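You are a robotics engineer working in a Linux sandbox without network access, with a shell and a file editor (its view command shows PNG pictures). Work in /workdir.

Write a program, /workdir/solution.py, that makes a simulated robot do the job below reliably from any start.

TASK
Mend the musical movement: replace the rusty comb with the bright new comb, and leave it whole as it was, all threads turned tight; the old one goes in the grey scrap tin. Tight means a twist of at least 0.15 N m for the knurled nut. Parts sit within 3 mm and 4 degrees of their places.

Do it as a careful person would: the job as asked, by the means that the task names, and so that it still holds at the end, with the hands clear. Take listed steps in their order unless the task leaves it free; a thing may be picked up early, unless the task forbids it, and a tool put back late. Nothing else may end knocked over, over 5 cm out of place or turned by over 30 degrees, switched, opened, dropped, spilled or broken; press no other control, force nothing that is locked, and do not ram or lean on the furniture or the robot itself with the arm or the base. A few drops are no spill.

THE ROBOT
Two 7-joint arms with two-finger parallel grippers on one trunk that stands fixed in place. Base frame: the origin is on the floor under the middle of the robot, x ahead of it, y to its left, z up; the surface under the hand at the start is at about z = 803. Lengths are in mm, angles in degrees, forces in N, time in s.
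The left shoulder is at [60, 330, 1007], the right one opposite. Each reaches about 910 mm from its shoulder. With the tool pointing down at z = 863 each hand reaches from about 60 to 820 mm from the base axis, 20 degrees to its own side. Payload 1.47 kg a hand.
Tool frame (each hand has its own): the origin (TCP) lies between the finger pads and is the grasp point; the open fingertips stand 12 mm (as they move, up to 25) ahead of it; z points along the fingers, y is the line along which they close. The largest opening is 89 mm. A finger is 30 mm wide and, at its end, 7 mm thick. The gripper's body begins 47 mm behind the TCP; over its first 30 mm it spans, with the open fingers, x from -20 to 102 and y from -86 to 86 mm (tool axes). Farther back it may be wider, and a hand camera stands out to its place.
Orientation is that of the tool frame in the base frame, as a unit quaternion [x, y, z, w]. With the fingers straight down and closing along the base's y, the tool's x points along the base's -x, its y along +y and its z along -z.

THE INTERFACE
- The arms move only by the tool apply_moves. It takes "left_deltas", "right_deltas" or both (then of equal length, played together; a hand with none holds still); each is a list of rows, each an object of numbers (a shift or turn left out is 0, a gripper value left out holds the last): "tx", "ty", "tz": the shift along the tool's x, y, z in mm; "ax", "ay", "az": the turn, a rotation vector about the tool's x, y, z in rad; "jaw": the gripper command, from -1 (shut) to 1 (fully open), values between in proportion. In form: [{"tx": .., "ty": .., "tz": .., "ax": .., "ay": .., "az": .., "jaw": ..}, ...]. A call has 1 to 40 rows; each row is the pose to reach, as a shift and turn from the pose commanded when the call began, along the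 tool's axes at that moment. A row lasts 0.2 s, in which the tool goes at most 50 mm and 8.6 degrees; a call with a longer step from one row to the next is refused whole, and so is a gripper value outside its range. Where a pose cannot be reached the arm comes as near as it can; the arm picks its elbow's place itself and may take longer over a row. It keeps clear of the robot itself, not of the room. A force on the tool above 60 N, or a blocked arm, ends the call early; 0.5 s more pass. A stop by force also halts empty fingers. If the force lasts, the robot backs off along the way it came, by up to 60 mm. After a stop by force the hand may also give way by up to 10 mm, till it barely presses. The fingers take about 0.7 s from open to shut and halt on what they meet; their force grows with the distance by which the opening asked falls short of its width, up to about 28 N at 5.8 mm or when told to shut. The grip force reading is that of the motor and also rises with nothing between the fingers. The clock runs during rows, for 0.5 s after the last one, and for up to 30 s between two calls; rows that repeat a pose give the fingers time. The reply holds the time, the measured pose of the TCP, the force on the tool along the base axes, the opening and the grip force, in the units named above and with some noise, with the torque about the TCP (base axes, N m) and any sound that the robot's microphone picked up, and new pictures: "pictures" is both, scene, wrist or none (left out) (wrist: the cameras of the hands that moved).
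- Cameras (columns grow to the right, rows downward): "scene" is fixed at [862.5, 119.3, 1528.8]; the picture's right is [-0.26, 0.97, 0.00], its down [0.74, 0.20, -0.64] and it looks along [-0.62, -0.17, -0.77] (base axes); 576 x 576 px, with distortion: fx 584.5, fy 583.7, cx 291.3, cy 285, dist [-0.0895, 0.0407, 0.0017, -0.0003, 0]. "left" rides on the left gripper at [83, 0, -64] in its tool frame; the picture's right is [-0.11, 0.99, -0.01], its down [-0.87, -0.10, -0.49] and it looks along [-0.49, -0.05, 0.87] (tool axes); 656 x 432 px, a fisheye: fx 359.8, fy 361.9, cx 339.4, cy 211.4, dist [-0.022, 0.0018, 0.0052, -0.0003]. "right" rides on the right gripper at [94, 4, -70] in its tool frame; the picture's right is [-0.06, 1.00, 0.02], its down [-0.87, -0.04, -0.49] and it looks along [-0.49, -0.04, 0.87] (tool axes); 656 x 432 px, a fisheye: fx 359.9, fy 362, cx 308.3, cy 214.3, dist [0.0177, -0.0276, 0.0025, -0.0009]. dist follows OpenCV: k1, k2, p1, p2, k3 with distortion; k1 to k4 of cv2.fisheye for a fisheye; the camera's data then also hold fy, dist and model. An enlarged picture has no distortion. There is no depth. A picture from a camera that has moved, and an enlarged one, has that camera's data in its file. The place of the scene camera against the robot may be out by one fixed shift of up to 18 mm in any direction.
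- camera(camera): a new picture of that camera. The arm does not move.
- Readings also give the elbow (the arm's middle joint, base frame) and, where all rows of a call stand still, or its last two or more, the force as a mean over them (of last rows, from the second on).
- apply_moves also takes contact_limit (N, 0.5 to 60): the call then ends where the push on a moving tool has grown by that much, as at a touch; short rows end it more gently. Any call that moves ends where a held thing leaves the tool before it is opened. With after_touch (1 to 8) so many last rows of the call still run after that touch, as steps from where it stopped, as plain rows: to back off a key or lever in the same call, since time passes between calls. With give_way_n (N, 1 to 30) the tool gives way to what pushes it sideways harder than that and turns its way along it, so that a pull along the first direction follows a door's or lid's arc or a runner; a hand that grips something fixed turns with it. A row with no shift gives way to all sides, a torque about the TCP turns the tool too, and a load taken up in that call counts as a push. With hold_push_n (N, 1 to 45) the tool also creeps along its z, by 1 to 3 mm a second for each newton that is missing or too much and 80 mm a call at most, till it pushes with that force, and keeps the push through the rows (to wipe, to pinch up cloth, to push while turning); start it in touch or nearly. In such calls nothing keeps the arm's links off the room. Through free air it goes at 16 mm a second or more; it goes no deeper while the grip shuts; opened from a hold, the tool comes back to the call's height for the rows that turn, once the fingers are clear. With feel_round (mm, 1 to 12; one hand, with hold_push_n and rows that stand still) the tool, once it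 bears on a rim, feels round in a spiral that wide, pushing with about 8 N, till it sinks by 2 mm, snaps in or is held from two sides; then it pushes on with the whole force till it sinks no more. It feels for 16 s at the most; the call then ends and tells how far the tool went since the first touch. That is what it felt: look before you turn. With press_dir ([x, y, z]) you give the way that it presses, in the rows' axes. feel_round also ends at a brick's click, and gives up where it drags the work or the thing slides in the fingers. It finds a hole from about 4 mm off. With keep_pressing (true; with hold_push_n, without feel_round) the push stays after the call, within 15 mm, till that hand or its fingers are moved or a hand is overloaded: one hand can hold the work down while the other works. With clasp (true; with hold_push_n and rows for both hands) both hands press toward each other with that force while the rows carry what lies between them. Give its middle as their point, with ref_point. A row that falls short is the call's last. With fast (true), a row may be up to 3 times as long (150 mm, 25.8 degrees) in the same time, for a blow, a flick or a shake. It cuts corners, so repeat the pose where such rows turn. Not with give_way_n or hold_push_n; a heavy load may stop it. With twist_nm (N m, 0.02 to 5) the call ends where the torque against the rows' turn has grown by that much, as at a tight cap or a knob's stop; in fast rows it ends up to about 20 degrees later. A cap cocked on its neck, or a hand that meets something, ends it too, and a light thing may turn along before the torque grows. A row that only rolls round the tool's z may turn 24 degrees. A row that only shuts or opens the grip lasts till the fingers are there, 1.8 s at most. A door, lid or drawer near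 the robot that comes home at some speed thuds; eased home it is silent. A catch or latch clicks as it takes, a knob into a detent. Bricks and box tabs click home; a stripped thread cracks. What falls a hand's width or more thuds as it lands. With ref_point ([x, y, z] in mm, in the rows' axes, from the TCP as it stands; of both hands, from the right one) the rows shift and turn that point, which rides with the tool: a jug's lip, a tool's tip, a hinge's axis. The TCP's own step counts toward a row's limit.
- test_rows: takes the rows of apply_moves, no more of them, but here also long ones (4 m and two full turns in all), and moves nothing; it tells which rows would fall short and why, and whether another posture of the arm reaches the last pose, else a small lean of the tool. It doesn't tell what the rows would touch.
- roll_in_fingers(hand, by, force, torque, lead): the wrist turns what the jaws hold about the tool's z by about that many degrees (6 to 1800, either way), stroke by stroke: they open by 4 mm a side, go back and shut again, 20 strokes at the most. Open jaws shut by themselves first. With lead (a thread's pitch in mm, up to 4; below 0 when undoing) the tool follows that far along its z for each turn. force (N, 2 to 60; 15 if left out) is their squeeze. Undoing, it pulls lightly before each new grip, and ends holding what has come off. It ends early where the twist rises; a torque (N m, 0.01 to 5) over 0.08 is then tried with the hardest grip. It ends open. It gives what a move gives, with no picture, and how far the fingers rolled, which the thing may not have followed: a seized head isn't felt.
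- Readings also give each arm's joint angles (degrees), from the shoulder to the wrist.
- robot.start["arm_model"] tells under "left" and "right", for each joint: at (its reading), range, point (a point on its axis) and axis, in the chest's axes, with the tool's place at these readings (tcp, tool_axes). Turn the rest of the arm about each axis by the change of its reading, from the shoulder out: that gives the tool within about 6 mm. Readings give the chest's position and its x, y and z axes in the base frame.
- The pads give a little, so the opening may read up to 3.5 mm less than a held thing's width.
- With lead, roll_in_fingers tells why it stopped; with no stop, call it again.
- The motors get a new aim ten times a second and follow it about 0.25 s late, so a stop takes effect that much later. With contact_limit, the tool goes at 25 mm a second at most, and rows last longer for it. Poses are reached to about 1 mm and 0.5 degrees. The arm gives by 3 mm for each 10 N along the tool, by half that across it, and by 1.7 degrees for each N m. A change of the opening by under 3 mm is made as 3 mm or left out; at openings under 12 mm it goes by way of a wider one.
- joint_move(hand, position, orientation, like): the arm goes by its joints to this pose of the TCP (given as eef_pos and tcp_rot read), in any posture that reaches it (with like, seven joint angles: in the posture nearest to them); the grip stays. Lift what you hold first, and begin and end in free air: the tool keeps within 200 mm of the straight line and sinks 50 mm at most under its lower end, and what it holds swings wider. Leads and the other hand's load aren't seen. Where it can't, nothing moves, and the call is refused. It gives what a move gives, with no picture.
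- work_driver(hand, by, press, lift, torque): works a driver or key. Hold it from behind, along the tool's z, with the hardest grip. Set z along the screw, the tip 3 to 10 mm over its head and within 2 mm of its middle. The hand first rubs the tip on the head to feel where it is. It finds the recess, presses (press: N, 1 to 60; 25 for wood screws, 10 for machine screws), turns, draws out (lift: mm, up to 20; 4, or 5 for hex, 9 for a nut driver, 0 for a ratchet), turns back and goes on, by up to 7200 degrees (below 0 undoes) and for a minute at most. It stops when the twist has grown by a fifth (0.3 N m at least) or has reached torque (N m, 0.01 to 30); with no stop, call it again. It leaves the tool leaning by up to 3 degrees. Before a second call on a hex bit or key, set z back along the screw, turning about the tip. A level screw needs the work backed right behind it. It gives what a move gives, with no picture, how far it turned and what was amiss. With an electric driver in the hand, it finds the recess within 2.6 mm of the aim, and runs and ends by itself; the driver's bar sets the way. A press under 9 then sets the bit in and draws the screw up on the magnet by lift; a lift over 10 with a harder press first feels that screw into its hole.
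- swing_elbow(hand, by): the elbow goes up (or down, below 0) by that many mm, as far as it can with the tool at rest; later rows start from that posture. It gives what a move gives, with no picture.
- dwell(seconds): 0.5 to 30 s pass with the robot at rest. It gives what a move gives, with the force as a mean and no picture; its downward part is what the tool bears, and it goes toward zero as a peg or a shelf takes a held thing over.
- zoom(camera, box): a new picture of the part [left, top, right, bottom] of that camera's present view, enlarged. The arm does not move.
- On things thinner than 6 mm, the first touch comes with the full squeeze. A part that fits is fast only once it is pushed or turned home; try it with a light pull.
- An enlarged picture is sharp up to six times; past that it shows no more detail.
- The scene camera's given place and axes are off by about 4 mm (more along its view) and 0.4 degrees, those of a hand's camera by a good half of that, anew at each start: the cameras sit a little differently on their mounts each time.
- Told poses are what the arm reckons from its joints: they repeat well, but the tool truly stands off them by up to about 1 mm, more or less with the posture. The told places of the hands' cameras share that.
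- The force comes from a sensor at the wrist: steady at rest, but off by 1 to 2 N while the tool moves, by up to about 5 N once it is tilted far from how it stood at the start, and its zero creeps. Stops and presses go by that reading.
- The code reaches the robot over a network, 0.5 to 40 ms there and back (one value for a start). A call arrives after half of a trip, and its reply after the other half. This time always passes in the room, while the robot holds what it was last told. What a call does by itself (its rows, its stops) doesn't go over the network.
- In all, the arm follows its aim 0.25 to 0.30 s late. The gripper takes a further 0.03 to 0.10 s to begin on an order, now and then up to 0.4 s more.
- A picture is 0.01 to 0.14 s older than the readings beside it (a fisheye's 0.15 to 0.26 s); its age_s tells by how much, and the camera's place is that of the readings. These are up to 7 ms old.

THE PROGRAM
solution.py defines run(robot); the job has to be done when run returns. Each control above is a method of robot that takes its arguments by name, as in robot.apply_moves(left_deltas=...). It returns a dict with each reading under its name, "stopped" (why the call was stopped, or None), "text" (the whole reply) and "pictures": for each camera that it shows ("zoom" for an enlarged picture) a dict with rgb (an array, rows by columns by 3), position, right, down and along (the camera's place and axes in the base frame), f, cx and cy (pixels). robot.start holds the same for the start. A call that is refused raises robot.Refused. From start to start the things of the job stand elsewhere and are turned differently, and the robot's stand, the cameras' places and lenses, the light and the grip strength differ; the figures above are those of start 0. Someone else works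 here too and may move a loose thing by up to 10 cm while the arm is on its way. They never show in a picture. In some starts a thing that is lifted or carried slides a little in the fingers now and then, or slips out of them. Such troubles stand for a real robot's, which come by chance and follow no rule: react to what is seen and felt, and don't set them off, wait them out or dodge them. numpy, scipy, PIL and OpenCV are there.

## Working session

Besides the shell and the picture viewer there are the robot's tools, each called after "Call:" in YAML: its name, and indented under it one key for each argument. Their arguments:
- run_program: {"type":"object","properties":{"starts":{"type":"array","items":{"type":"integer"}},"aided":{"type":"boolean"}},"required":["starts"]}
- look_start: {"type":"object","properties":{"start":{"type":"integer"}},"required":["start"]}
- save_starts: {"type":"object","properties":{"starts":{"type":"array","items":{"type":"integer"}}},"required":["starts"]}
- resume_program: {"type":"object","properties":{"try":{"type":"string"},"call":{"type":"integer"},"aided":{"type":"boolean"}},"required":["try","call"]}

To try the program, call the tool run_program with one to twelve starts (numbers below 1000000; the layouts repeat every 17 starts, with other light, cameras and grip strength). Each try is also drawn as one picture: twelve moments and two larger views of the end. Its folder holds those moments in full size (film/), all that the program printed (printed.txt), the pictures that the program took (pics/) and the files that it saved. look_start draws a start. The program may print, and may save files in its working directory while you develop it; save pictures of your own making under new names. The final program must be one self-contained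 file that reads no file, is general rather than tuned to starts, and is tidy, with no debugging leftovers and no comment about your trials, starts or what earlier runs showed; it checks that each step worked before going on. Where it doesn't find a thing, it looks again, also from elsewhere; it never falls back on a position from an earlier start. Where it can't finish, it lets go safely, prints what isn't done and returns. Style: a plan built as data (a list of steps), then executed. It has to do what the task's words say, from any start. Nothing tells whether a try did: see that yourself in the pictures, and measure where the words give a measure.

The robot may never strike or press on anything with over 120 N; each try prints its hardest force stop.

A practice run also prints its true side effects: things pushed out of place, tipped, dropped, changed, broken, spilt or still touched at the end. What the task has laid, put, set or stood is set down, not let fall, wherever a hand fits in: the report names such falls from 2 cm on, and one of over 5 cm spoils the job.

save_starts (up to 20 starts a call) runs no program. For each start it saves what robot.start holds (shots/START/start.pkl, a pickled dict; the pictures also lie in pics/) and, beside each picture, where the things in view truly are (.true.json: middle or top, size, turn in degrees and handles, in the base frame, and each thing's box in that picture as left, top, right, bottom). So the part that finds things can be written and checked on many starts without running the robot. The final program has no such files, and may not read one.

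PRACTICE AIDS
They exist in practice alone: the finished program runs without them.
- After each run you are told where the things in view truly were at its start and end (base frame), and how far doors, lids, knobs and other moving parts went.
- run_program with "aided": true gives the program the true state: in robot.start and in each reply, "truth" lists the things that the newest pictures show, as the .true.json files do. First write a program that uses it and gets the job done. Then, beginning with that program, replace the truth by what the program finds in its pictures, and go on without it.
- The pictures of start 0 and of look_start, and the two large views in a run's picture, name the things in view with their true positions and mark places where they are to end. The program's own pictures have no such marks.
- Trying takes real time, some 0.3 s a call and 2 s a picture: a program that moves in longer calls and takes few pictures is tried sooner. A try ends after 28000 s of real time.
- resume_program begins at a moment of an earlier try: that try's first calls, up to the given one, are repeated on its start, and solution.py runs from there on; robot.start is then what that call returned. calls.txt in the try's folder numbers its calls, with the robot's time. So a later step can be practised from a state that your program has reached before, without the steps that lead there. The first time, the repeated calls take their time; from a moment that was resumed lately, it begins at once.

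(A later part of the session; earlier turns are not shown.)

```bash
cd /workdir/dev; wc -l parts/*.py head.py guard.py hooks.py; cat head.py parts/10_geometry.py parts/30_camera.py
```

```text
  145 parts/10_geometry.py
  166 parts/30_camera.py
  205 parts/35_arm.py
  132 parts/40_things.py
   86 parts/50_table.py
  280 parts/60_bench.py
   60 parts/70_reach.py
  413 parts/80_mender.py
   48 parts/90_plan.py
    6 head.py
   27 guard.py
   56 hooks.py
 1624 total
from dataclasses import dataclass

import cv2
import numpy as np
from scipy import ndimage
from scipy.spatial.transform import Rotation

# ---------------------------------------------------------------- geometry

UP = np.array([0.0, 0.0, 1.0])


class Trouble(Exception):
    """A step did not work out."""


def first(entry):
    return entry[0]


def wrap(angle):
    return (angle + 180.0) % 360.0 - 180.0


def heading(v):
    return np.degrees(np.arctan2(v[1], v[0]))


def unit(v):
    return v / np.maximum(np.linalg.norm(v, axis=-1, keepdims=True), 1e-9)


def turn(axis, degrees):
    return Rotation.from_euler(axis, degrees, degrees=True).as_matrix()


def grid(*axes):
    """All combinations of the given values, one to a row."""
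    return np.stack(np.meshgrid(*axes, indexing="ij"), -1).reshape(-1, len(axes)).astype(float)


class Pose:
    """A frame given by its origin p and its axes R."""

    def __init__(self, p=(0, 0, 0), R=None):
        self.p = np.array(p, float)
        self.R = np.eye(3) if R is None else np.array(R, float)

    def __matmul__(self, other):
        return Pose(self.p + self.R @ other.p, self.R @ other.R)

    def __call__(self, points):
        return np.asarray(points, float) @ self.R.T + self.p

    def inverse(self):
        return Pose(-self.R.T @ self.p, self.R.T)

    def shifted(self, by):
        return Pose(self.p + by, self.R)

    def at_height(self, z):
        return Pose([self.p[0], self.p[1], z], self.R)

    def angle_to(self, other):
        return np.degrees(Rotation.from_matrix(self.R.T @ other.R).magnitude())

    def distance_to(self, other):
        return np.linalg.norm(self.p - other.p)

    def spin(self):
        """A tool's orientation as a yaw while pointing down, followed by a tilt about a level axis."""
        axis = np.cross(-UP, self.R[:, 2])
        tilt = unit(axis) * np.arcsin(min(1.0, np.linalg.norm(axis)))
        return heading(Rotation.from_rotvec(-tilt).apply(self.R[:, 0])), np.degrees(tilt[:2])

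    @property
    def yaw(self):
        return heading(self.R[:, 0])

    @property
    def tilt(self):
        """The angle between the z axis and the vertical, whichever way up."""
        return np.degrees(np.arccos(min(1.0, abs(self.R[2, 2]))))


def nudge(values):
    """A small shift and turn, the turn as a rotation vector in degrees."""
    return Pose(values[:3], Rotation.from_rotvec(values[3:6], degrees=True).as_matrix())


def level(p, yaw):
    return Pose(p, turn("z", yaw))


def downward(p, yaw, lean=0.0):
    """A tool pose with the camera toward yaw and the fingers leaning that way."""
    return Pose(p, turn("z", yaw) @ turn("x", 180) @ turn("y", lean))


def segment(a, b, pitch=3.0):
    """Short pieces of edge from a to b."""
    a, b = np.array(a, float), np.array(b, float)
    count = max(1, round(np.linalg.norm(b - a) / pitch))
    middles = a + (b - a) * (np.arange(count)[:, None] + 0.5) / count
    return np.stack([middles - 0.25 * unit(b - a), middles + 0.25 * unit(b - a)], 1)


def rectangle(x0, x1, y0, y1, z, pitch=3.0, corner=0.0):
    return np.concatenate([segment([x0 + corner, y, z], [x1 - corner, y, z], pitch) for y in (y0, y1)]
                          + [segment([x, y0 + corner, z], [x, y1 - corner, z], pitch * 0.6) for x in (x0, x1)])


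def uprights(x, y, height, pitch=3.0):
    return np.concatenate([segment([*corner, 0], [*corner, height], pitch) for corner in grid([-x, x], [-y, y])])


def circle(x, y, z, radius, count):
    angles = np.arange(count)[:, None] * 2 * np.pi / count + np.array([-0.25, 0.25]) / radius
    return np.stack([x + radius * np.cos(angles), y + radius * np.sin(angles), z + 0 * angles], -1)


def box(x0, x1, y0, y1, z0, z1):
    return np.sort([[x0, y0, z0], [x1, y1, z1]], 0).astype(float)


def lattice(limits, pitch):
    """Points that fill a box."""
    return grid(*(np.linspace(a, b, int(np.ceil((b - a) / pitch)) + 1) for a, b in limits.T))


# A solid is a frame with a box in it.

def gap_to(points, solids):
    """How far points lie outside the nearest solid; below zero within one."""
    gap = np.full(len(points), np.inf)
    for frame, limits in solids:
        beyond = np.abs(frame.inverse()(points) - limits.mean(0)) - np.ptp(limits, axis=0) / 2
        gap = np.minimum(gap, np.maximum.reduce(list(beyond.T)))
    return gap


def in_sight(eye, points, solids):
    """Which points are not hidden from the eye by solids."""
    seen = np.ones(np.shape(points)[:-1], bool)
    for frame, limits in solids:
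        origin = frame.inverse()(eye)
        ray = frame.inverse()(points) - origin + 1e-9
        a, b = (limits[0] - origin) / ray, (limits[1] - origin) / ray
        enters, leaves = np.minimum(a, b).max(-1), np.maximum(a, b).min(-1)
        seen &= ~((enters < leaves) & (enters > 0) & ((1 - enters) * np.linalg.norm(ray, axis=-1) > 2.5))
    return seen


# ----------------------------------------------------------------- pictures

class View:
    """A picture with the place and the lens of its camera."""

    def __init__(self, picture, shift=(0, 0, 0), hand=()):
        self.picture, self.rgb, self.hand = picture, picture["rgb"], list(hand)
        axes = np.transpose([picture[k] for k in ("right", "down", "along")])
        self.pose = Pose(np.add(picture["position"], shift), Rotation.from_matrix(axes).as_matrix())
        self.size = np.array(self.rgb.shape[1::-1])
        self.shade = cv2.GaussianBlur(self.rgb.astype(np.float32), (0, 0), 0.8) / float(np.median(self.rgb) + 5)

    def project(self, points):
        """The pixels of these points, and which of them lie in the picture."""
        lens = self.picture
        local = self.pose.inverse()(points)
        flat = local[..., :2] / np.maximum(local[..., 2:], 1e-3)
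        r = np.linalg.norm(flat, axis=-1, keepdims=True) + 1e-9
        inside, k = local[..., 2] > 5, lens.get("dist")
        if lens.get("model") == "fisheye":
            t = np.arctan(r)
            flat = flat * t / r * np.polyval([*k[3::-1], 1], t * t)
            inside &= t[..., 0] < 1.0
        elif k is not None:
            x, y, s = flat[..., :1], flat[..., 1:], r * r
            skew = np.concatenate([2 * k[2] * x * y + k[3] * (s + 2 * x * x),
                                   2 * k[3] * x * y + k[2] * (s + 2 * y * y)], -1)
            flat = flat * np.polyval([k[4], k[1], k[0], 1], s) + skew
            inside &= r[..., 0] < 1.0
        pixels = flat * [lens["f"], lens.get("fy", lens["f"])] + [lens["cx"], lens["cy"]]
        return np.clip(pixels, -1e4, 1e4), inside & np.all((pixels >= 2) & (pixels <= self.size - 3), -1)

    def sees(self, points, solids=()):
        """Which points lie in the picture, hidden neither by the hand nor by these boxes."""
        return self.project(points)[1] & in_sight(self.pose.p, points, [*self.hand, *solids])

    def pixel_size(self, point):
        return np.linalg.norm(point - self.pose.p) / self.picture["f"]

    def colours(self, points, blur=0.0):
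        """The colours at a table of points, as shares of the picture's brightness."""
        image = cv2.GaussianBlur(self.shade, (0, 0), blur) if blur > 0.5 else self.shade
        pixels = self.project(points)[0].astype(np.float32)
        return cv2.remap(image, pixels, None, cv2.INTER_LINEAR, borderMode=cv2.BORDER_REPLICATE)

    def edges_near(self, edges, reach):
        """For each piece of edge: the spot of the picture's edge beside it, its normal and its clearness."""
        ends = self.project(edges)[0]
        normal = unit(ends[:, 1] - ends[:, 0])[:, ::-1] * [1, -1]
        steps = np.arange(-np.ceil(reach) - 1.5, np.ceil(reach) + 1.6, 0.5)
        profile = 0
        for share in (-0.7, 0, 0.7):
            middle = ends.mean(1) + share * (ends[:, 1] - ends[:, 0])
            probes = (middle[:, None] + steps[:, None] * normal[:, None]).astype(np.float32)
            profile = profile + cv2.remap(self.shade, probes, None, cv2.INTER_CUBIC,
                                          borderMode=cv2.BORDER_REPLICATE) / 3
        slope = np.linalg.norm((profile[:, 2:] - profile[:, :-2]) / (profile.mean(1, keepdims=True) + 0.25), axis=-1)
        before, here, after, steps = slope[:, :-2], slope[:, 1:-1], slope[:, 2:], steps[2:-2]
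        peaks = here * ((here >= before) & (here > after))
        best = np.arange(len(edges)), np.argmax(np.sqrt(peaks) * np.exp(-0.5 * (steps / reach) ** 2), 1)
        fine = 0.25 * (after[best] - before[best]) / np.maximum(2 * here[best] - before[best] - after[best], 1e-6)
        spots = ends.mean(1) + (steps[best[1]] + np.clip(fine, -0.5, 0.5))[:, None] * normal
        return spots, normal, peaks[best] ** 2 / (peaks[best] ** 2 + 0.05 ** 2)


def fit_edges(sights, spread, reaches, solids=lambda values: ()):
    """Finds the values with which a model's edges lie on those of the pictures.

    sights(values) lists views with their edges, solids(values) what may hide them; spread tells
    how far from zero each value may well be. Gives the values and the share of edges that fit.
    """
    spread = np.array(spread, float)
    values = np.zeros(len(spread))
    for reach in reaches:
        targets = []
        for index, (view, edges) in enumerate(sights(values * spread)):
            seen = view.sees(edges.mean(1), solids(values * spread))
            if seen.sum() >= 0.2 * len(edges):
                size = view.pixel_size(edges.mean((0, 1)))
                targets.append((index, seen, max(0.7, 0.25 / size),
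                                *view.edges_near(edges[seen], max(reach / size, 2 * reach, 1.5))))
        if not targets:
            return values * spread, 0.0

        def misses(trial):
            now = sights(trial * spread)
            return np.concatenate([np.sum((now[i][0].project(now[i][1][seen].mean(1))[0] - spots) * normal, 1) / slack
                                   for i, seen, slack, spots, normal, _ in targets])

        clear, miss = np.concatenate([t[-1] for t in targets]), misses(values)
        slopes = np.transpose([(misses(values + 0.02 * d) - miss) / 0.02 for d in np.eye(len(values))])
        change = np.zeros(len(values))
        for width in (6, 3, 2, 1, 1):
            weighted = slopes.T * clear / (1 + ((miss + slopes @ change) / (1.5 * width)) ** 2) ** 2
            change = -np.linalg.solve(weighted @ slopes + 4 * np.eye(len(values)), weighted @ miss + 4 * values)
        values = values + change
    return values * spread, float(np.mean(clear * np.exp(-0.25 * misses(values) ** 2)))


def match_edges(view, edges, guess, radius, yaws, cell, count=1):
    """The best shifts and turns, in the plane of the guess, for edges that lie in level layers."""
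    steps = int(radius / cell) + 1
    margin = int(np.linalg.norm(edges[..., :2], axis=-1).max() / cell) + 2
    axis = np.arange(-steps - margin, steps + margin + 1) * cell
    heights, layer_of = np.unique(edges[:, 0, 2].round(2), return_inverse=True)
    ways, layers = np.arange(16) * 2 * np.pi / 16, []
    for z in heights:
        points = guess(grid(axis, axis, [z])).reshape(len(axis), len(axis), 3)
        flat = np.log(view.colours(points, 0.5 * cell / view.pixel_size(guess.p)) + 0.25)
        gx, gy = (cv2.Sobel(flat, -1, *order) / 8 for order in ((0, 1), (1, 0)))
        weight = (view.sees(points) / ((gx * gx + gy * gy).sum(-1) + 0.06 ** 2)).astype(np.float32)
        c, s = (cv2.GaussianBlur(g.sum(-1) * weight, (0, 0), 0.7) for g in (gy * gy - gx * gx, -2 * gx * gy))
        layers.append([c * float(np.cos(way)) + s * float(np.sin(way)) for way in ways])
    side = 2 * steps + 1
    best, best_yaw = np.full((side, side), -np.inf), np.zeros((side, side))
    for yaw in yaws:
        turned = edges @ turn("z", yaw).T
        cells = np.round(turned.mean(1)[:, :2] / cell).astype(int) + margin
        bins = np.round(heading((turned[:, 1] - turned[:, 0]).T) / 180 * len(ways)).astype(int) % len(ways)
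        total = np.zeros((side, side), np.float32)
        for (i, j), layer, way in zip(cells, layer_of, bins):
            total += layers[layer][way][i:i + side, j:j + side]
        best_yaw[total > best] = yaw
        best = np.maximum(best, total)
    tops = sorted(np.argwhere(best == ndimage.maximum_filter(best, 5)).tolist(), key=lambda ij: -best[tuple(ij)])
    return [(best[i, j] / len(edges), guess @ level([(i - steps) * cell, (j - steps) * cell, 0], best_yaw[i, j]))
            for i, j in tops[:count]]


def edge_space(views, points, cell, directions):
    """For each direction: how clearly the views show an edge that runs that way through each point."""
    middle, ways, answers = points.mean(0), np.arange(12) * np.pi / 6, []
    for view in views:
        shrink = min(1.0, 5 * view.pixel_size(middle) / cell)
        image = cv2.resize(np.log(view.shade + 0.25), None, fx=shrink, fy=shrink, interpolation=cv2.INTER_AREA)
        gx, gy = (cv2.Sobel(image, -1, *order) / 8 for order in ((1, 0), (0, 1)))
        c, s, size = (cv2.GaussianBlur(g.sum(-1), (0, 0), 1.0) for g in (gy * gy - gx * gx, -2 * gx * gy, gx * gx + gy * gy))
        u, v = np.clip((view.project(points)[0] + 0.5) * shrink, 0, np.subtract(c.shape[::-1], 1)).astype(int).T
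        seen = view.sees(points[::4]).repeat(4)[:len(points)]
        maps = [np.maximum(0, (c * np.cos(way) + s * np.sin(way)) / (size + 0.04 ** 2)) ** 2 for way in ways]
        maps = [np.where(seen, 100 * cv2.dilate(m, np.ones((7, 7)))[v, u], 20).astype(np.uint8) for m in maps]
        slants = heading((view.project(middle + directions)[0] - view.project(middle)[0]).T)
        answers.append([maps[round(slant / 15) % 12] for slant in slants])
    return [np.mean(layers, 0).astype(np.int16) for layers in zip(*answers)]


def match_in_space(views, templates, middle, radius, height, cell, solids):
    """For each template, a list of edges: its best score and where it has it, in a space that stands on the middle."""
    margin = max(np.linalg.norm(edges, axis=-1).max() for edges in templates[::7]) + 2 * cell
    across = np.arange(-radius - margin / 2, radius + margin / 2, cell)
    points = middle + grid(np.arange(-margin, height + margin, 1.5 * cell), across, across)[:, ::-1]
    directions = unit(np.array([[np.cos(a), np.sin(a), np.tan(b)] for a, b in np.radians(
        np.concatenate([grid(range(0, 180, 15), [0, 25, -25]), grid(range(0, 360, 30), [55]), [[0, 89]]]))]))
    free = (points[:, 2] > middle[2] - cell) & (gap_to(points, solids) > 0.3 * cell)
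    space = [layer * free for layer in edge_space(views, points, cell, directions)]
    low, high = np.searchsorted(points[:, 2], [middle[2], middle[2] + height])
    found = []
    for edges in templates:
        shifts = np.round(edges.mean(1) / [cell, cell, 1.5 * cell]).astype(int) @ len(across) ** np.arange(3)
        total = np.zeros(high - low, np.int16)
        for shift, way in zip(shifts, np.abs((edges[:, 1] - edges[:, 0]) @ directions.T).argmax(1)):
            total += space[way][low + shift:high + shift]
        found.append((total.max() / len(edges) / 100, points[low + total.argmax()]))
    return found
```

```bash
cd /workdir/dev; cat parts/35_arm.py parts/40_things.py
```

```text
# --------------------------------------------------------------------- arms

FULL_OPENING = 89.0
WRIST_BEHIND, WRIST_ASIDE = 247.0, 76.0     # from the TCP to the middle of the wrist
EASY_STRETCH, FULL_STRETCH = 630.0, 640.0   # from the shoulder to the middle of the wrist
FULL_ROLL = 160.0
READY_JOINTS = [30, 20, 0, 90, 0, 70, 0]    # elbow up, all joints far from their limits
WIDEST_ZOOM = 216                           # pixels to each side
ROW_KEYS = ("tx", "ty", "tz", "ax", "ay", "az")
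FINGER_EDGES = np.concatenate([edge * [1, side, 1] for side in (-1, 1) for edge in (
    segment([14.6, 52.6, 9.6], [14.6, 52.6, -2.4], 0.7), segment([14.6, 47.5, 11.2], [14.6, 50.5, 11.2], 0.5),
    segment([9.6, 44.4, 10.3], [-10.4, 44.4, 10.3], 1), segment([-14.0, 44.4, 5.6], [-14.0, 44.4, -14.4], 1.5))])


def hand_boxes(opening):
    """The room that fingers, camera and wrist take, in the tool frame."""
    pad, tip = opening / 2, tips_ahead(opening)
    return [box(-x, x, side * (pad + inner), side * (pad + outer), back, tip - front) for side in (-1, 1)
            for x, inner, outer, back, front in ((15, 0, 8, tip - 38, 0), (10, 0, 15, tip - 45, 15),
                                                 (16, -3, 26, -60, 36), (18, -8, 42, -77, 52))
            ] + [box(-22, 24, -60, 60, -80, -44), box(-62, 45, -64, 64, -250, -77), box(58, 118, -32, 32, -130, -44)]


def tips_ahead(opening):
    """How far the fingertips stand ahead of the TCP."""
    return np.interp(opening, [0, 15, 22, 32, 50, 70, 89], [24.5, 25.0, 25.0, 24.5, 22.4, 18.3, 12.0])


class Arm:
    """One arm with its camera, moved by poses in the base frame."""

    def __init__(self, robot, side):
        self.robot, self.side = robot, side
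        self.shoulder = np.add(robot.start["chest position"], robot.start["arm_model"][side]["point"][0])
        self.outward = np.sign(self.shoulder[1])
        self.note(robot.start)
        self.aim, self.held, self.resting = self.pose, None, False
        self.lens = View(robot.start["pictures"][side])
        self.lens.pose = self.pose.inverse() @ self.lens.pose
        self.lens_error, self.idle_twist = np.zeros(3), 0.0

    def note(self, reply):
        self.reply = reply
        self.pose = Pose(self.reading("eef_pos"), Rotation.from_quat(self.reading("tcp_rot")).as_matrix())
        self.opening = self.reading("opening")

    def reading(self, name):
        return self.reply[f"{self.side}_{name}"]

    def bearing(self, p):
        return heading(np.subtract(p[:2], self.shoulder[:2]))

    def stretch(self, pose):
        """The least distance from shoulder to wrist that this tool pose needs."""
        axis = pose.R[:, 2]
        to_wrist = pose.p - WRIST_BEHIND * axis - self.shoulder
        return np.hypot(to_wrist @ axis, np.linalg.norm(np.cross(to_wrist, axis), axis=-1) - WRIST_ASIDE)

    def wrist_points(self, pose):
        """The underside of the wrist at a tool pose."""
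        axis = pose.R[:, 2]
        behind = pose.p - WRIST_BEHIND * axis
        aside = unit(np.cross(axis, np.cross(self.shoulder - behind, axis)))
        return behind + WRIST_ASIDE * aside + lattice(box(-55, 55, -55, 55, -50, -50), 22)

    def tangled(self):
        """Whether the arm has wound itself toward the limits of its joints."""
        return max(np.abs(self.reading("joint angles"))[[0, 2, 4]]) > 125

    def drawn_in(self, pose, limit=EASY_STRETCH):
        """The pose, shifted level toward the shoulder until it is within reach."""
        inward = unit((self.shoulder - pose.p) * [1, 1, 0])
        for _ in range(8):
            pose = pose.shifted(inward * max(0.0, self.stretch(pose) - limit))
        return pose

    def coordinates(self, pose):
        """Position, roll of the wrist from the middle of its range, and tilt of a tool pose."""
        yaw, tilt = pose.spin()
        return np.r_[pose.p, wrap(yaw - self.bearing(pose.p)), tilt]

    def pose_at(self, c):
        tilt = Rotation.from_rotvec([c[4], c[5], 0], degrees=True).as_matrix()
        return Pose(c[:3], tilt @ downward(c[:3], c[3] + self.bearing(c)).R)

    def roll(self, pose):
        return self.coordinates(pose)[3]

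    def line(self, start, goal, step):
        """Poses, one to a row, on a way that keeps the wrist within its range."""
        a, b = self.coordinates(start), self.coordinates(goal)
        poses = [self.pose_at(a + (b - a) * t) for t in np.linspace(0, 1, 7)]
        fastest = 6 * max(u.angle_to(v) for u, v in zip(poses, poses[1:]))
        count = int(np.ceil(max(start.distance_to(goal) / step, fastest / 7.5, 1)))
        return [self.pose_at(a + (b - a) * k / count) for k in range(1, count + 1)]

    def screwing(self, degrees, pace, pitch):
        """Poses that roll the tool, counterclockwise from above, and follow a thread."""
        angles = np.linspace(0, degrees, int(np.ceil(max(abs(degrees) / pace, 1))) + 1)[1:]
        return [self.aim @ level([0, 0, -pitch * angle / 360], -angle) for angle in angles]

    def facing(self, point, distance, roll=0, lean=30):
        """The tool pose in which the camera looks at a point; straight down, unless told otherwise."""
        tool = downward([0, 0, 0], self.bearing(point) + roll, lean)
        return tool.shifted(point - tool(self.lens.pose.p + turn("y", -30) @ UP * distance))

    def play(self, poses, opening=None, **options):
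        """Runs through the poses; tells why the move was stopped, or None."""
        for begin in range(0, len(poses), 40):
            chunk, rows, turned = poses[begin:begin + 40], [], np.zeros(3)
            for pose in chunk:
                step = self.aim.inverse() @ pose
                short = Rotation.from_matrix(step.R).as_rotvec()
                turned = short - 2 * np.pi * unit(short) if np.linalg.norm(short - turned) > np.pi else short
                rows.append(dict(zip(ROW_KEYS, np.round(np.r_[step.p, turned], 5).tolist())))
            if opening is not None:
                rows[0]["jaw"] = float(np.clip(2 * opening / FULL_OPENING - 1, -1, 1))
            self.note(self.robot.apply_moves(**{f"{self.side}_deltas": rows}, **options))
            stopped, goal = self.reply["stopped"], chunk[-1]
            if not stopped and (self.pose.distance_to(goal) > 8 or self.pose.angle_to(goal) > 4):
                stopped = "the arm fell short"
            unturned = self.aim.angle_to(goal) < 0.05 and self.pose.angle_to(goal) < 0.8
            self.aim = Pose(self.pose.p, goal.R if unturned else self.pose.R) if stopped else goal
            self.check_grip()
            if stopped:
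                return stopped
        return None

    def check_grip(self):
        if self.held and self.opening < 0.5 * self.held.width:
            raise Trouble(f"the {self.held.name} slipped out of the fingers")

    def follow(self, poses, **options):
        stopped = self.play(poses, **options)
        if stopped:
            raise Trouble(f"the {self.side} arm was stopped: {stopped}")

    def move(self, goal, step=35.0, **options):
        self.follow(self.line(self.aim, goal, step) + [goal] * 2, **options)

    def unfold(self, z):
        """Swings the hand over the table, into the posture that it works in."""
        bearing = -self.outward * READY_JOINTS[0]
        goal = downward(level(self.shoulder, bearing)([540, 0, 0]), bearing).at_height(z)
        self.note(self.robot.joint_move(hand=self.side, position=goal.p.tolist(), like=READY_JOINTS,
                                        orientation=Rotation.from_matrix(goal.R).as_quat().tolist()))
        self.aim = self.pose if self.reply["stopped"] else goal
        self.check_grip()

    def feel(self, shift, limit, step=2.0):
        """Shifts the tool until it meets something; tells whether it did."""
        return bool(self.play(self.line(self.aim, self.aim.shifted(shift), step), contact_limit=limit))

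    def bear_on(self, depth, limit=3):
        """Goes down until it meets something and rests lightly on that; tells whether it did."""
        met = self.feel(-UP * depth, limit)
        if met:
            self.follow([self.aim.shifted(-UP * 2)] * 2)
        return met

    def set_jaws(self, opening):
        self.play([self.aim], opening)

    def settle(self, goal, tolerance=0.45):
        """Trims the pose until the fingertips stand where they should."""
        if self.pose.angle_to(goal) > 0.8:
            self.aim = self.pose
            self.move(goal)
        tips = [0, 0, 20]
        for _ in range(6):
            error = goal(tips) - self.pose(tips)
            size = np.linalg.norm(error * [1, 1, 0.4])
            if size < tolerance:
                break
            self.follow([self.aim.shifted(error * (1 - 0.25 / size))] * 2)
        self.aim = Pose(goal.p, self.aim.R)

    def view_of(self, picture):
        hand = [(self.pose, limits + [[-1], [1]]) for limits in hand_boxes(self.opening)]
        return View(picture, self.pose.R @ self.lens_error, hand)

    def look(self, points=None):
        """A picture of the hand's camera, enlarged around these points."""
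        if points is None:
            return self.view_of(self.robot.camera(camera=self.side)["pictures"][self.side])
        pixels, middle = (self.lens.project(self.pose.inverse()(p))[0] for p in (points, points.mean(0)))
        middle = np.clip(middle, WIDEST_ZOOM, self.lens.size - WIDEST_ZOOM)
        low = np.clip(pixels.min(0) - 8, middle - WIDEST_ZOOM, middle + WIDEST_ZOOM - 110)
        high = np.clip(pixels.max(0) + 8, low + 110, middle + WIDEST_ZOOM)
        frame = np.r_[low, high].round().astype(int).tolist()
        return self.view_of(self.robot.zoom(camera=self.side, box=frame)["pictures"]["zoom"])

    def calibrate(self, views, poses):
        """Finds where the camera truly sits from where it sees the open fingers."""
        whole, trials = [View(view.picture) for view in views], []
        for guess in grid([-2, 2], [0], [-4, 0, 4]):
            shift, share = fit_edges(lambda d: [(v, pose(FINGER_EDGES - guess - d)) for v, pose in zip(whole, poses)],
                                     [3, 3, 3], (4, 2.5, 1.5, 0.8, 0.6))
            trials.append((share, guess + shift))
        share, self.lens_error = max(trials, key=first)
        if share < 0.55:
            raise Trouble(f"the {self.side} camera does not show its fingers clearly")
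        return [View(view.picture, pose.R @ self.lens_error, view.hand) for view, pose in zip(views, poses)]


# ------------------------------------------------------------------- things
# Each shape has its origin in its underside and its length along x. The parts of the
# movement share one scale, which is measured at the start.

STUD_X, STUD_Y, STUD_TOP = 26.65, -23.8, 68.0
COMB_SEAT, COMB_HEIGHT, BAR_HEIGHT, NUT_HEIGHT, COVER_SEAT = 39.0, 11.3, 7.6, 13.3, 21.8
BAR_SEAT, NUT_SEAT = COMB_SEAT + COMB_HEIGHT, COMB_SEAT + COMB_HEIGHT + BAR_HEIGHT
STEEL, BRASS, RUST = (-0.33, 1.0), (-9.0, -0.3), (-2.0, -0.1)     # ranges of log(blue / red)


@dataclass(eq=False)
class Shape:
    edges: np.ndarray       # what it is recognised by while it lies upright
    boxes: list             # the room that it takes
    paint: tuple            # points on it and the hue that they have
    period: float           # it looks the same when turned by this much
    grip: tuple = ()        # height of the fingertips, width between the pads, opening to come with
    low_edges: tuple = ()   # further edges, which help once it has tumbled
    tumbles: tuple = ()     # pitches and rolls at which it may come to lie
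    holds: tuple = ()       # other ways to grip it: a middle, and the span from pad to pad
    clear: bool = False     # whether the first box can be seen through


def holes(z, radius):
    return np.concatenate([circle(x, 0, z, radius, 14) for x in (-STUD_X, STUD_X)])


def holds_along(y, z, span):
    return [((x, y, z), span) for x in (0, -16, 16, -32, 32)]


def holds_around(z, width):
    return [((0, 0, z), turn("z", yaw) @ [width, 0, 0]) for yaw in range(0, 180, 15)]


def comb_shape(hue):
    def teeth(z):
        return [segment([-39, 30.5, z], [39, 30.5, z]), *(segment([x, 16, z], [x, 29, z], 2) for x in (-40.5, 40.5))]

    def back(z):
        return [rectangle(-41.65, 41.65, -10.35, 10.35, z, 3, 1), holes(z, 3.0)]

    return Shape(np.concatenate(back(COMB_HEIGHT) + teeth(3.5)),
                 [box(-41.7, 41.7, -10.35, 10.35, 0, COMB_HEIGHT), box(-40.5, 40.5, 10, 30.5, 0, 3.5)],
                 (grid([-38, -18, -6, 6, 18, 38], [-4, 4], [COMB_HEIGHT]), hue), 360, (4.2, 20.7, 32),
                 (*back(0), *teeth(0), uprights(41.65, 10.35, COMB_HEIGHT)), grid(range(-27, 28, 9), range(0, 360, 18)),
                 (*holds_along(0, 7.5, (0, 20.7, 0)), *holds_along(10, 2.5, (0, 40.9, 0)), ((0, 0, 5.6), (83.3, 0, 0)),
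                  *holds_along(-4, 5.65, (0, 0, COMB_HEIGHT)), *holds_along(24, 1.75, (0, 0, 3.5))))


NUT = Shape(np.concatenate([circle(0, 0, NUT_HEIGHT, 11.2, 36), circle(0, 0, NUT_HEIGHT, 2.63, 18)]),
            [box(-10, 10, -10, 10, 4.3, NUT_HEIGHT), box(-5.5, 5.5, -5.5, 5.5, 0, 4.3)],
            (grid([-5, 5], [-5, 5], [NUT_HEIGHT]), BRASS), 0, (3.0, 22.5, 34),
            (circle(0, 0, 4.3, 11.2, 36), circle(0, 0, 0, 6.3, 24), circle(0, 0, 0, 2.63, 18)),
            grid([0], range(0, 181, 15)), (*holds_around(8.8, 22.5), ((0, 0, 6.65), (0, 0, NUT_HEIGHT))))
BAR = Shape(np.concatenate([rectangle(-37.9, 37.9, -7.6, 7.6, BAR_HEIGHT, 3, 1), holes(BAR_HEIGHT, 3.0)]),
            [box(-38, 38, -7.6, 7.6, 0, BAR_HEIGHT)],
            (grid([-12, 0, 12], [-3, 3], [BAR_HEIGHT]), BRASS), 180, (0.8, 15.2, 27),
            (rectangle(-37.9, 37.9, -7.6, 7.6, 0, 3, 1), holes(0, 3.0), uprights(37.9, 7.6, BAR_HEIGHT)),
            grid(range(-45, 46, 9), range(-72, 91, 18)),
            (*holds_along(0, 4, (0, 15.2, 0)), *holds_along(0, 3.8, (0, 0, BAR_HEIGHT)), ((0, 0, 4), (76, 0, 0))))
COVER = Shape(np.concatenate([rectangle(-79.5 - w, 79.5 + w, -46.5 - w, 46.5 + w, z, 10, 4)
                              for w in (-0.7, 0.7) for z in (1.7, 60.0)] + [circle(0, 0, 75.0, 9.9, 24)]),
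              [box(-80, 80, -47, 47, 0, 61), box(-9, 9, -9, 9, 61, 76)],
              (grid([-4, 4], [-4, 4], [76]), BRASS), 180, (64.0, 18.6, 38), (uprights(80, 47, 60, 10),),
              grid(range(-35, 36, 7), range(-40, 41, 10)), holds_around(73, 18.6), clear=True)
MOVEMENT = Shape(np.concatenate([rectangle(-75.8, 75.8, -42.6, 42.6, 25.3, 4, 2),
                                 rectangle(-92.9, 92.9, -58.7, 58.7, 20.0, 8, 5)]),
                 [box(-93, 93, -59, 59, 0, 20), box(-76, 76, -43, 43, 20, 25.3), box(-38, 38, -32, -16, 25, COMB_SEAT),
                  box(-52, 52, 6, 29, 25, 54), box(-70, -52, 3, 32, 25, 57), box(60, 70, 16, 30, 25, 55),
                  *(box(x - 2, x + 2, STUD_Y - 2, STUD_Y + 2, COMB_SEAT, STUD_TOP) for x in (-STUD_X, STUD_X))],
                 (grid([-66, 66], [-34, -20, -6], [25.3]), BRASS), 360)
TIN = Shape(np.concatenate([rectangle(-66.7 + w, 66.7 - w, -48.2 + w, 48.2 - w, 21, 6, 9) for w in (0, 2.8)]),
            [box(-68, 68, -50, 50, 0, 3), *(box(-68, 68, side * 44, side * 50, 0, 21) for side in (-1, 1)),
             *(box(side * 62, side * 68, -50, 50, 0, 21) for side in (-1, 1))],
            (grid([-52, 0, 52], [-36, 36], [12]), STEEL), 180)


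class Thing:
    """A thing on the table, on its seat in the movement or in a hand."""

    def __init__(self, name, shape, seat=None):
        self.name, self.shape, self.seat_point = name, shape, seat
        self.scale, self.carrier, self.local = np.ones(3), None, None

    @property
    def pose(self):
        return self.carrier.pose @ self.local if self.carrier else self.local

    @property
    def seat(self):
        return Pose(np.multiply(self.seat_point, self.scale))

    @property
    def edges(self):
        return self.shape.edges * self.scale

    @property
    def all_edges(self):
        return np.concatenate([self.shape.edges, *self.shape.low_edges]) * self.scale

    @property
    def width(self):
        return self.shape.grip[1] * self.scale[1]

    @property
    def limits(self):
        corners = np.concatenate(self.shape.boxes) * self.scale
        return np.array([corners.min(0), corners.max(0)])

    def rest_at(self, pose, carrier=None):
        self.carrier, self.local = carrier, carrier.pose.inverse() @ pose if carrier else pose

    def solids(self, pose=None, opaque=False):
        return [(pose or self.pose, b * self.scale) for b in self.shape.boxes[int(opaque and self.shape.clear):]]

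    def corners(self, pose=None):
        return np.concatenate([frame(grid(*b.T)) for frame, b in self.solids(pose)])

    def surroundings(self, margin):
        return self.pose(grid(*(self.limits + np.outer([-margin, margin], [1, 1, 0])).T))

    def hue(self, view, pose):
        points = pose(self.shape.paint[0] * self.scale)
        colours = view.colours(points[None])[0][view.sees(points)] + 0.02
        return np.median(np.log(colours[:, 2] / colours[:, 0])) if len(colours) else np.nan

    def has_its_hue(self, view, pose):
        low, high = self.shape.paint[1]
        return low < self.hue(view, pose) < high
```

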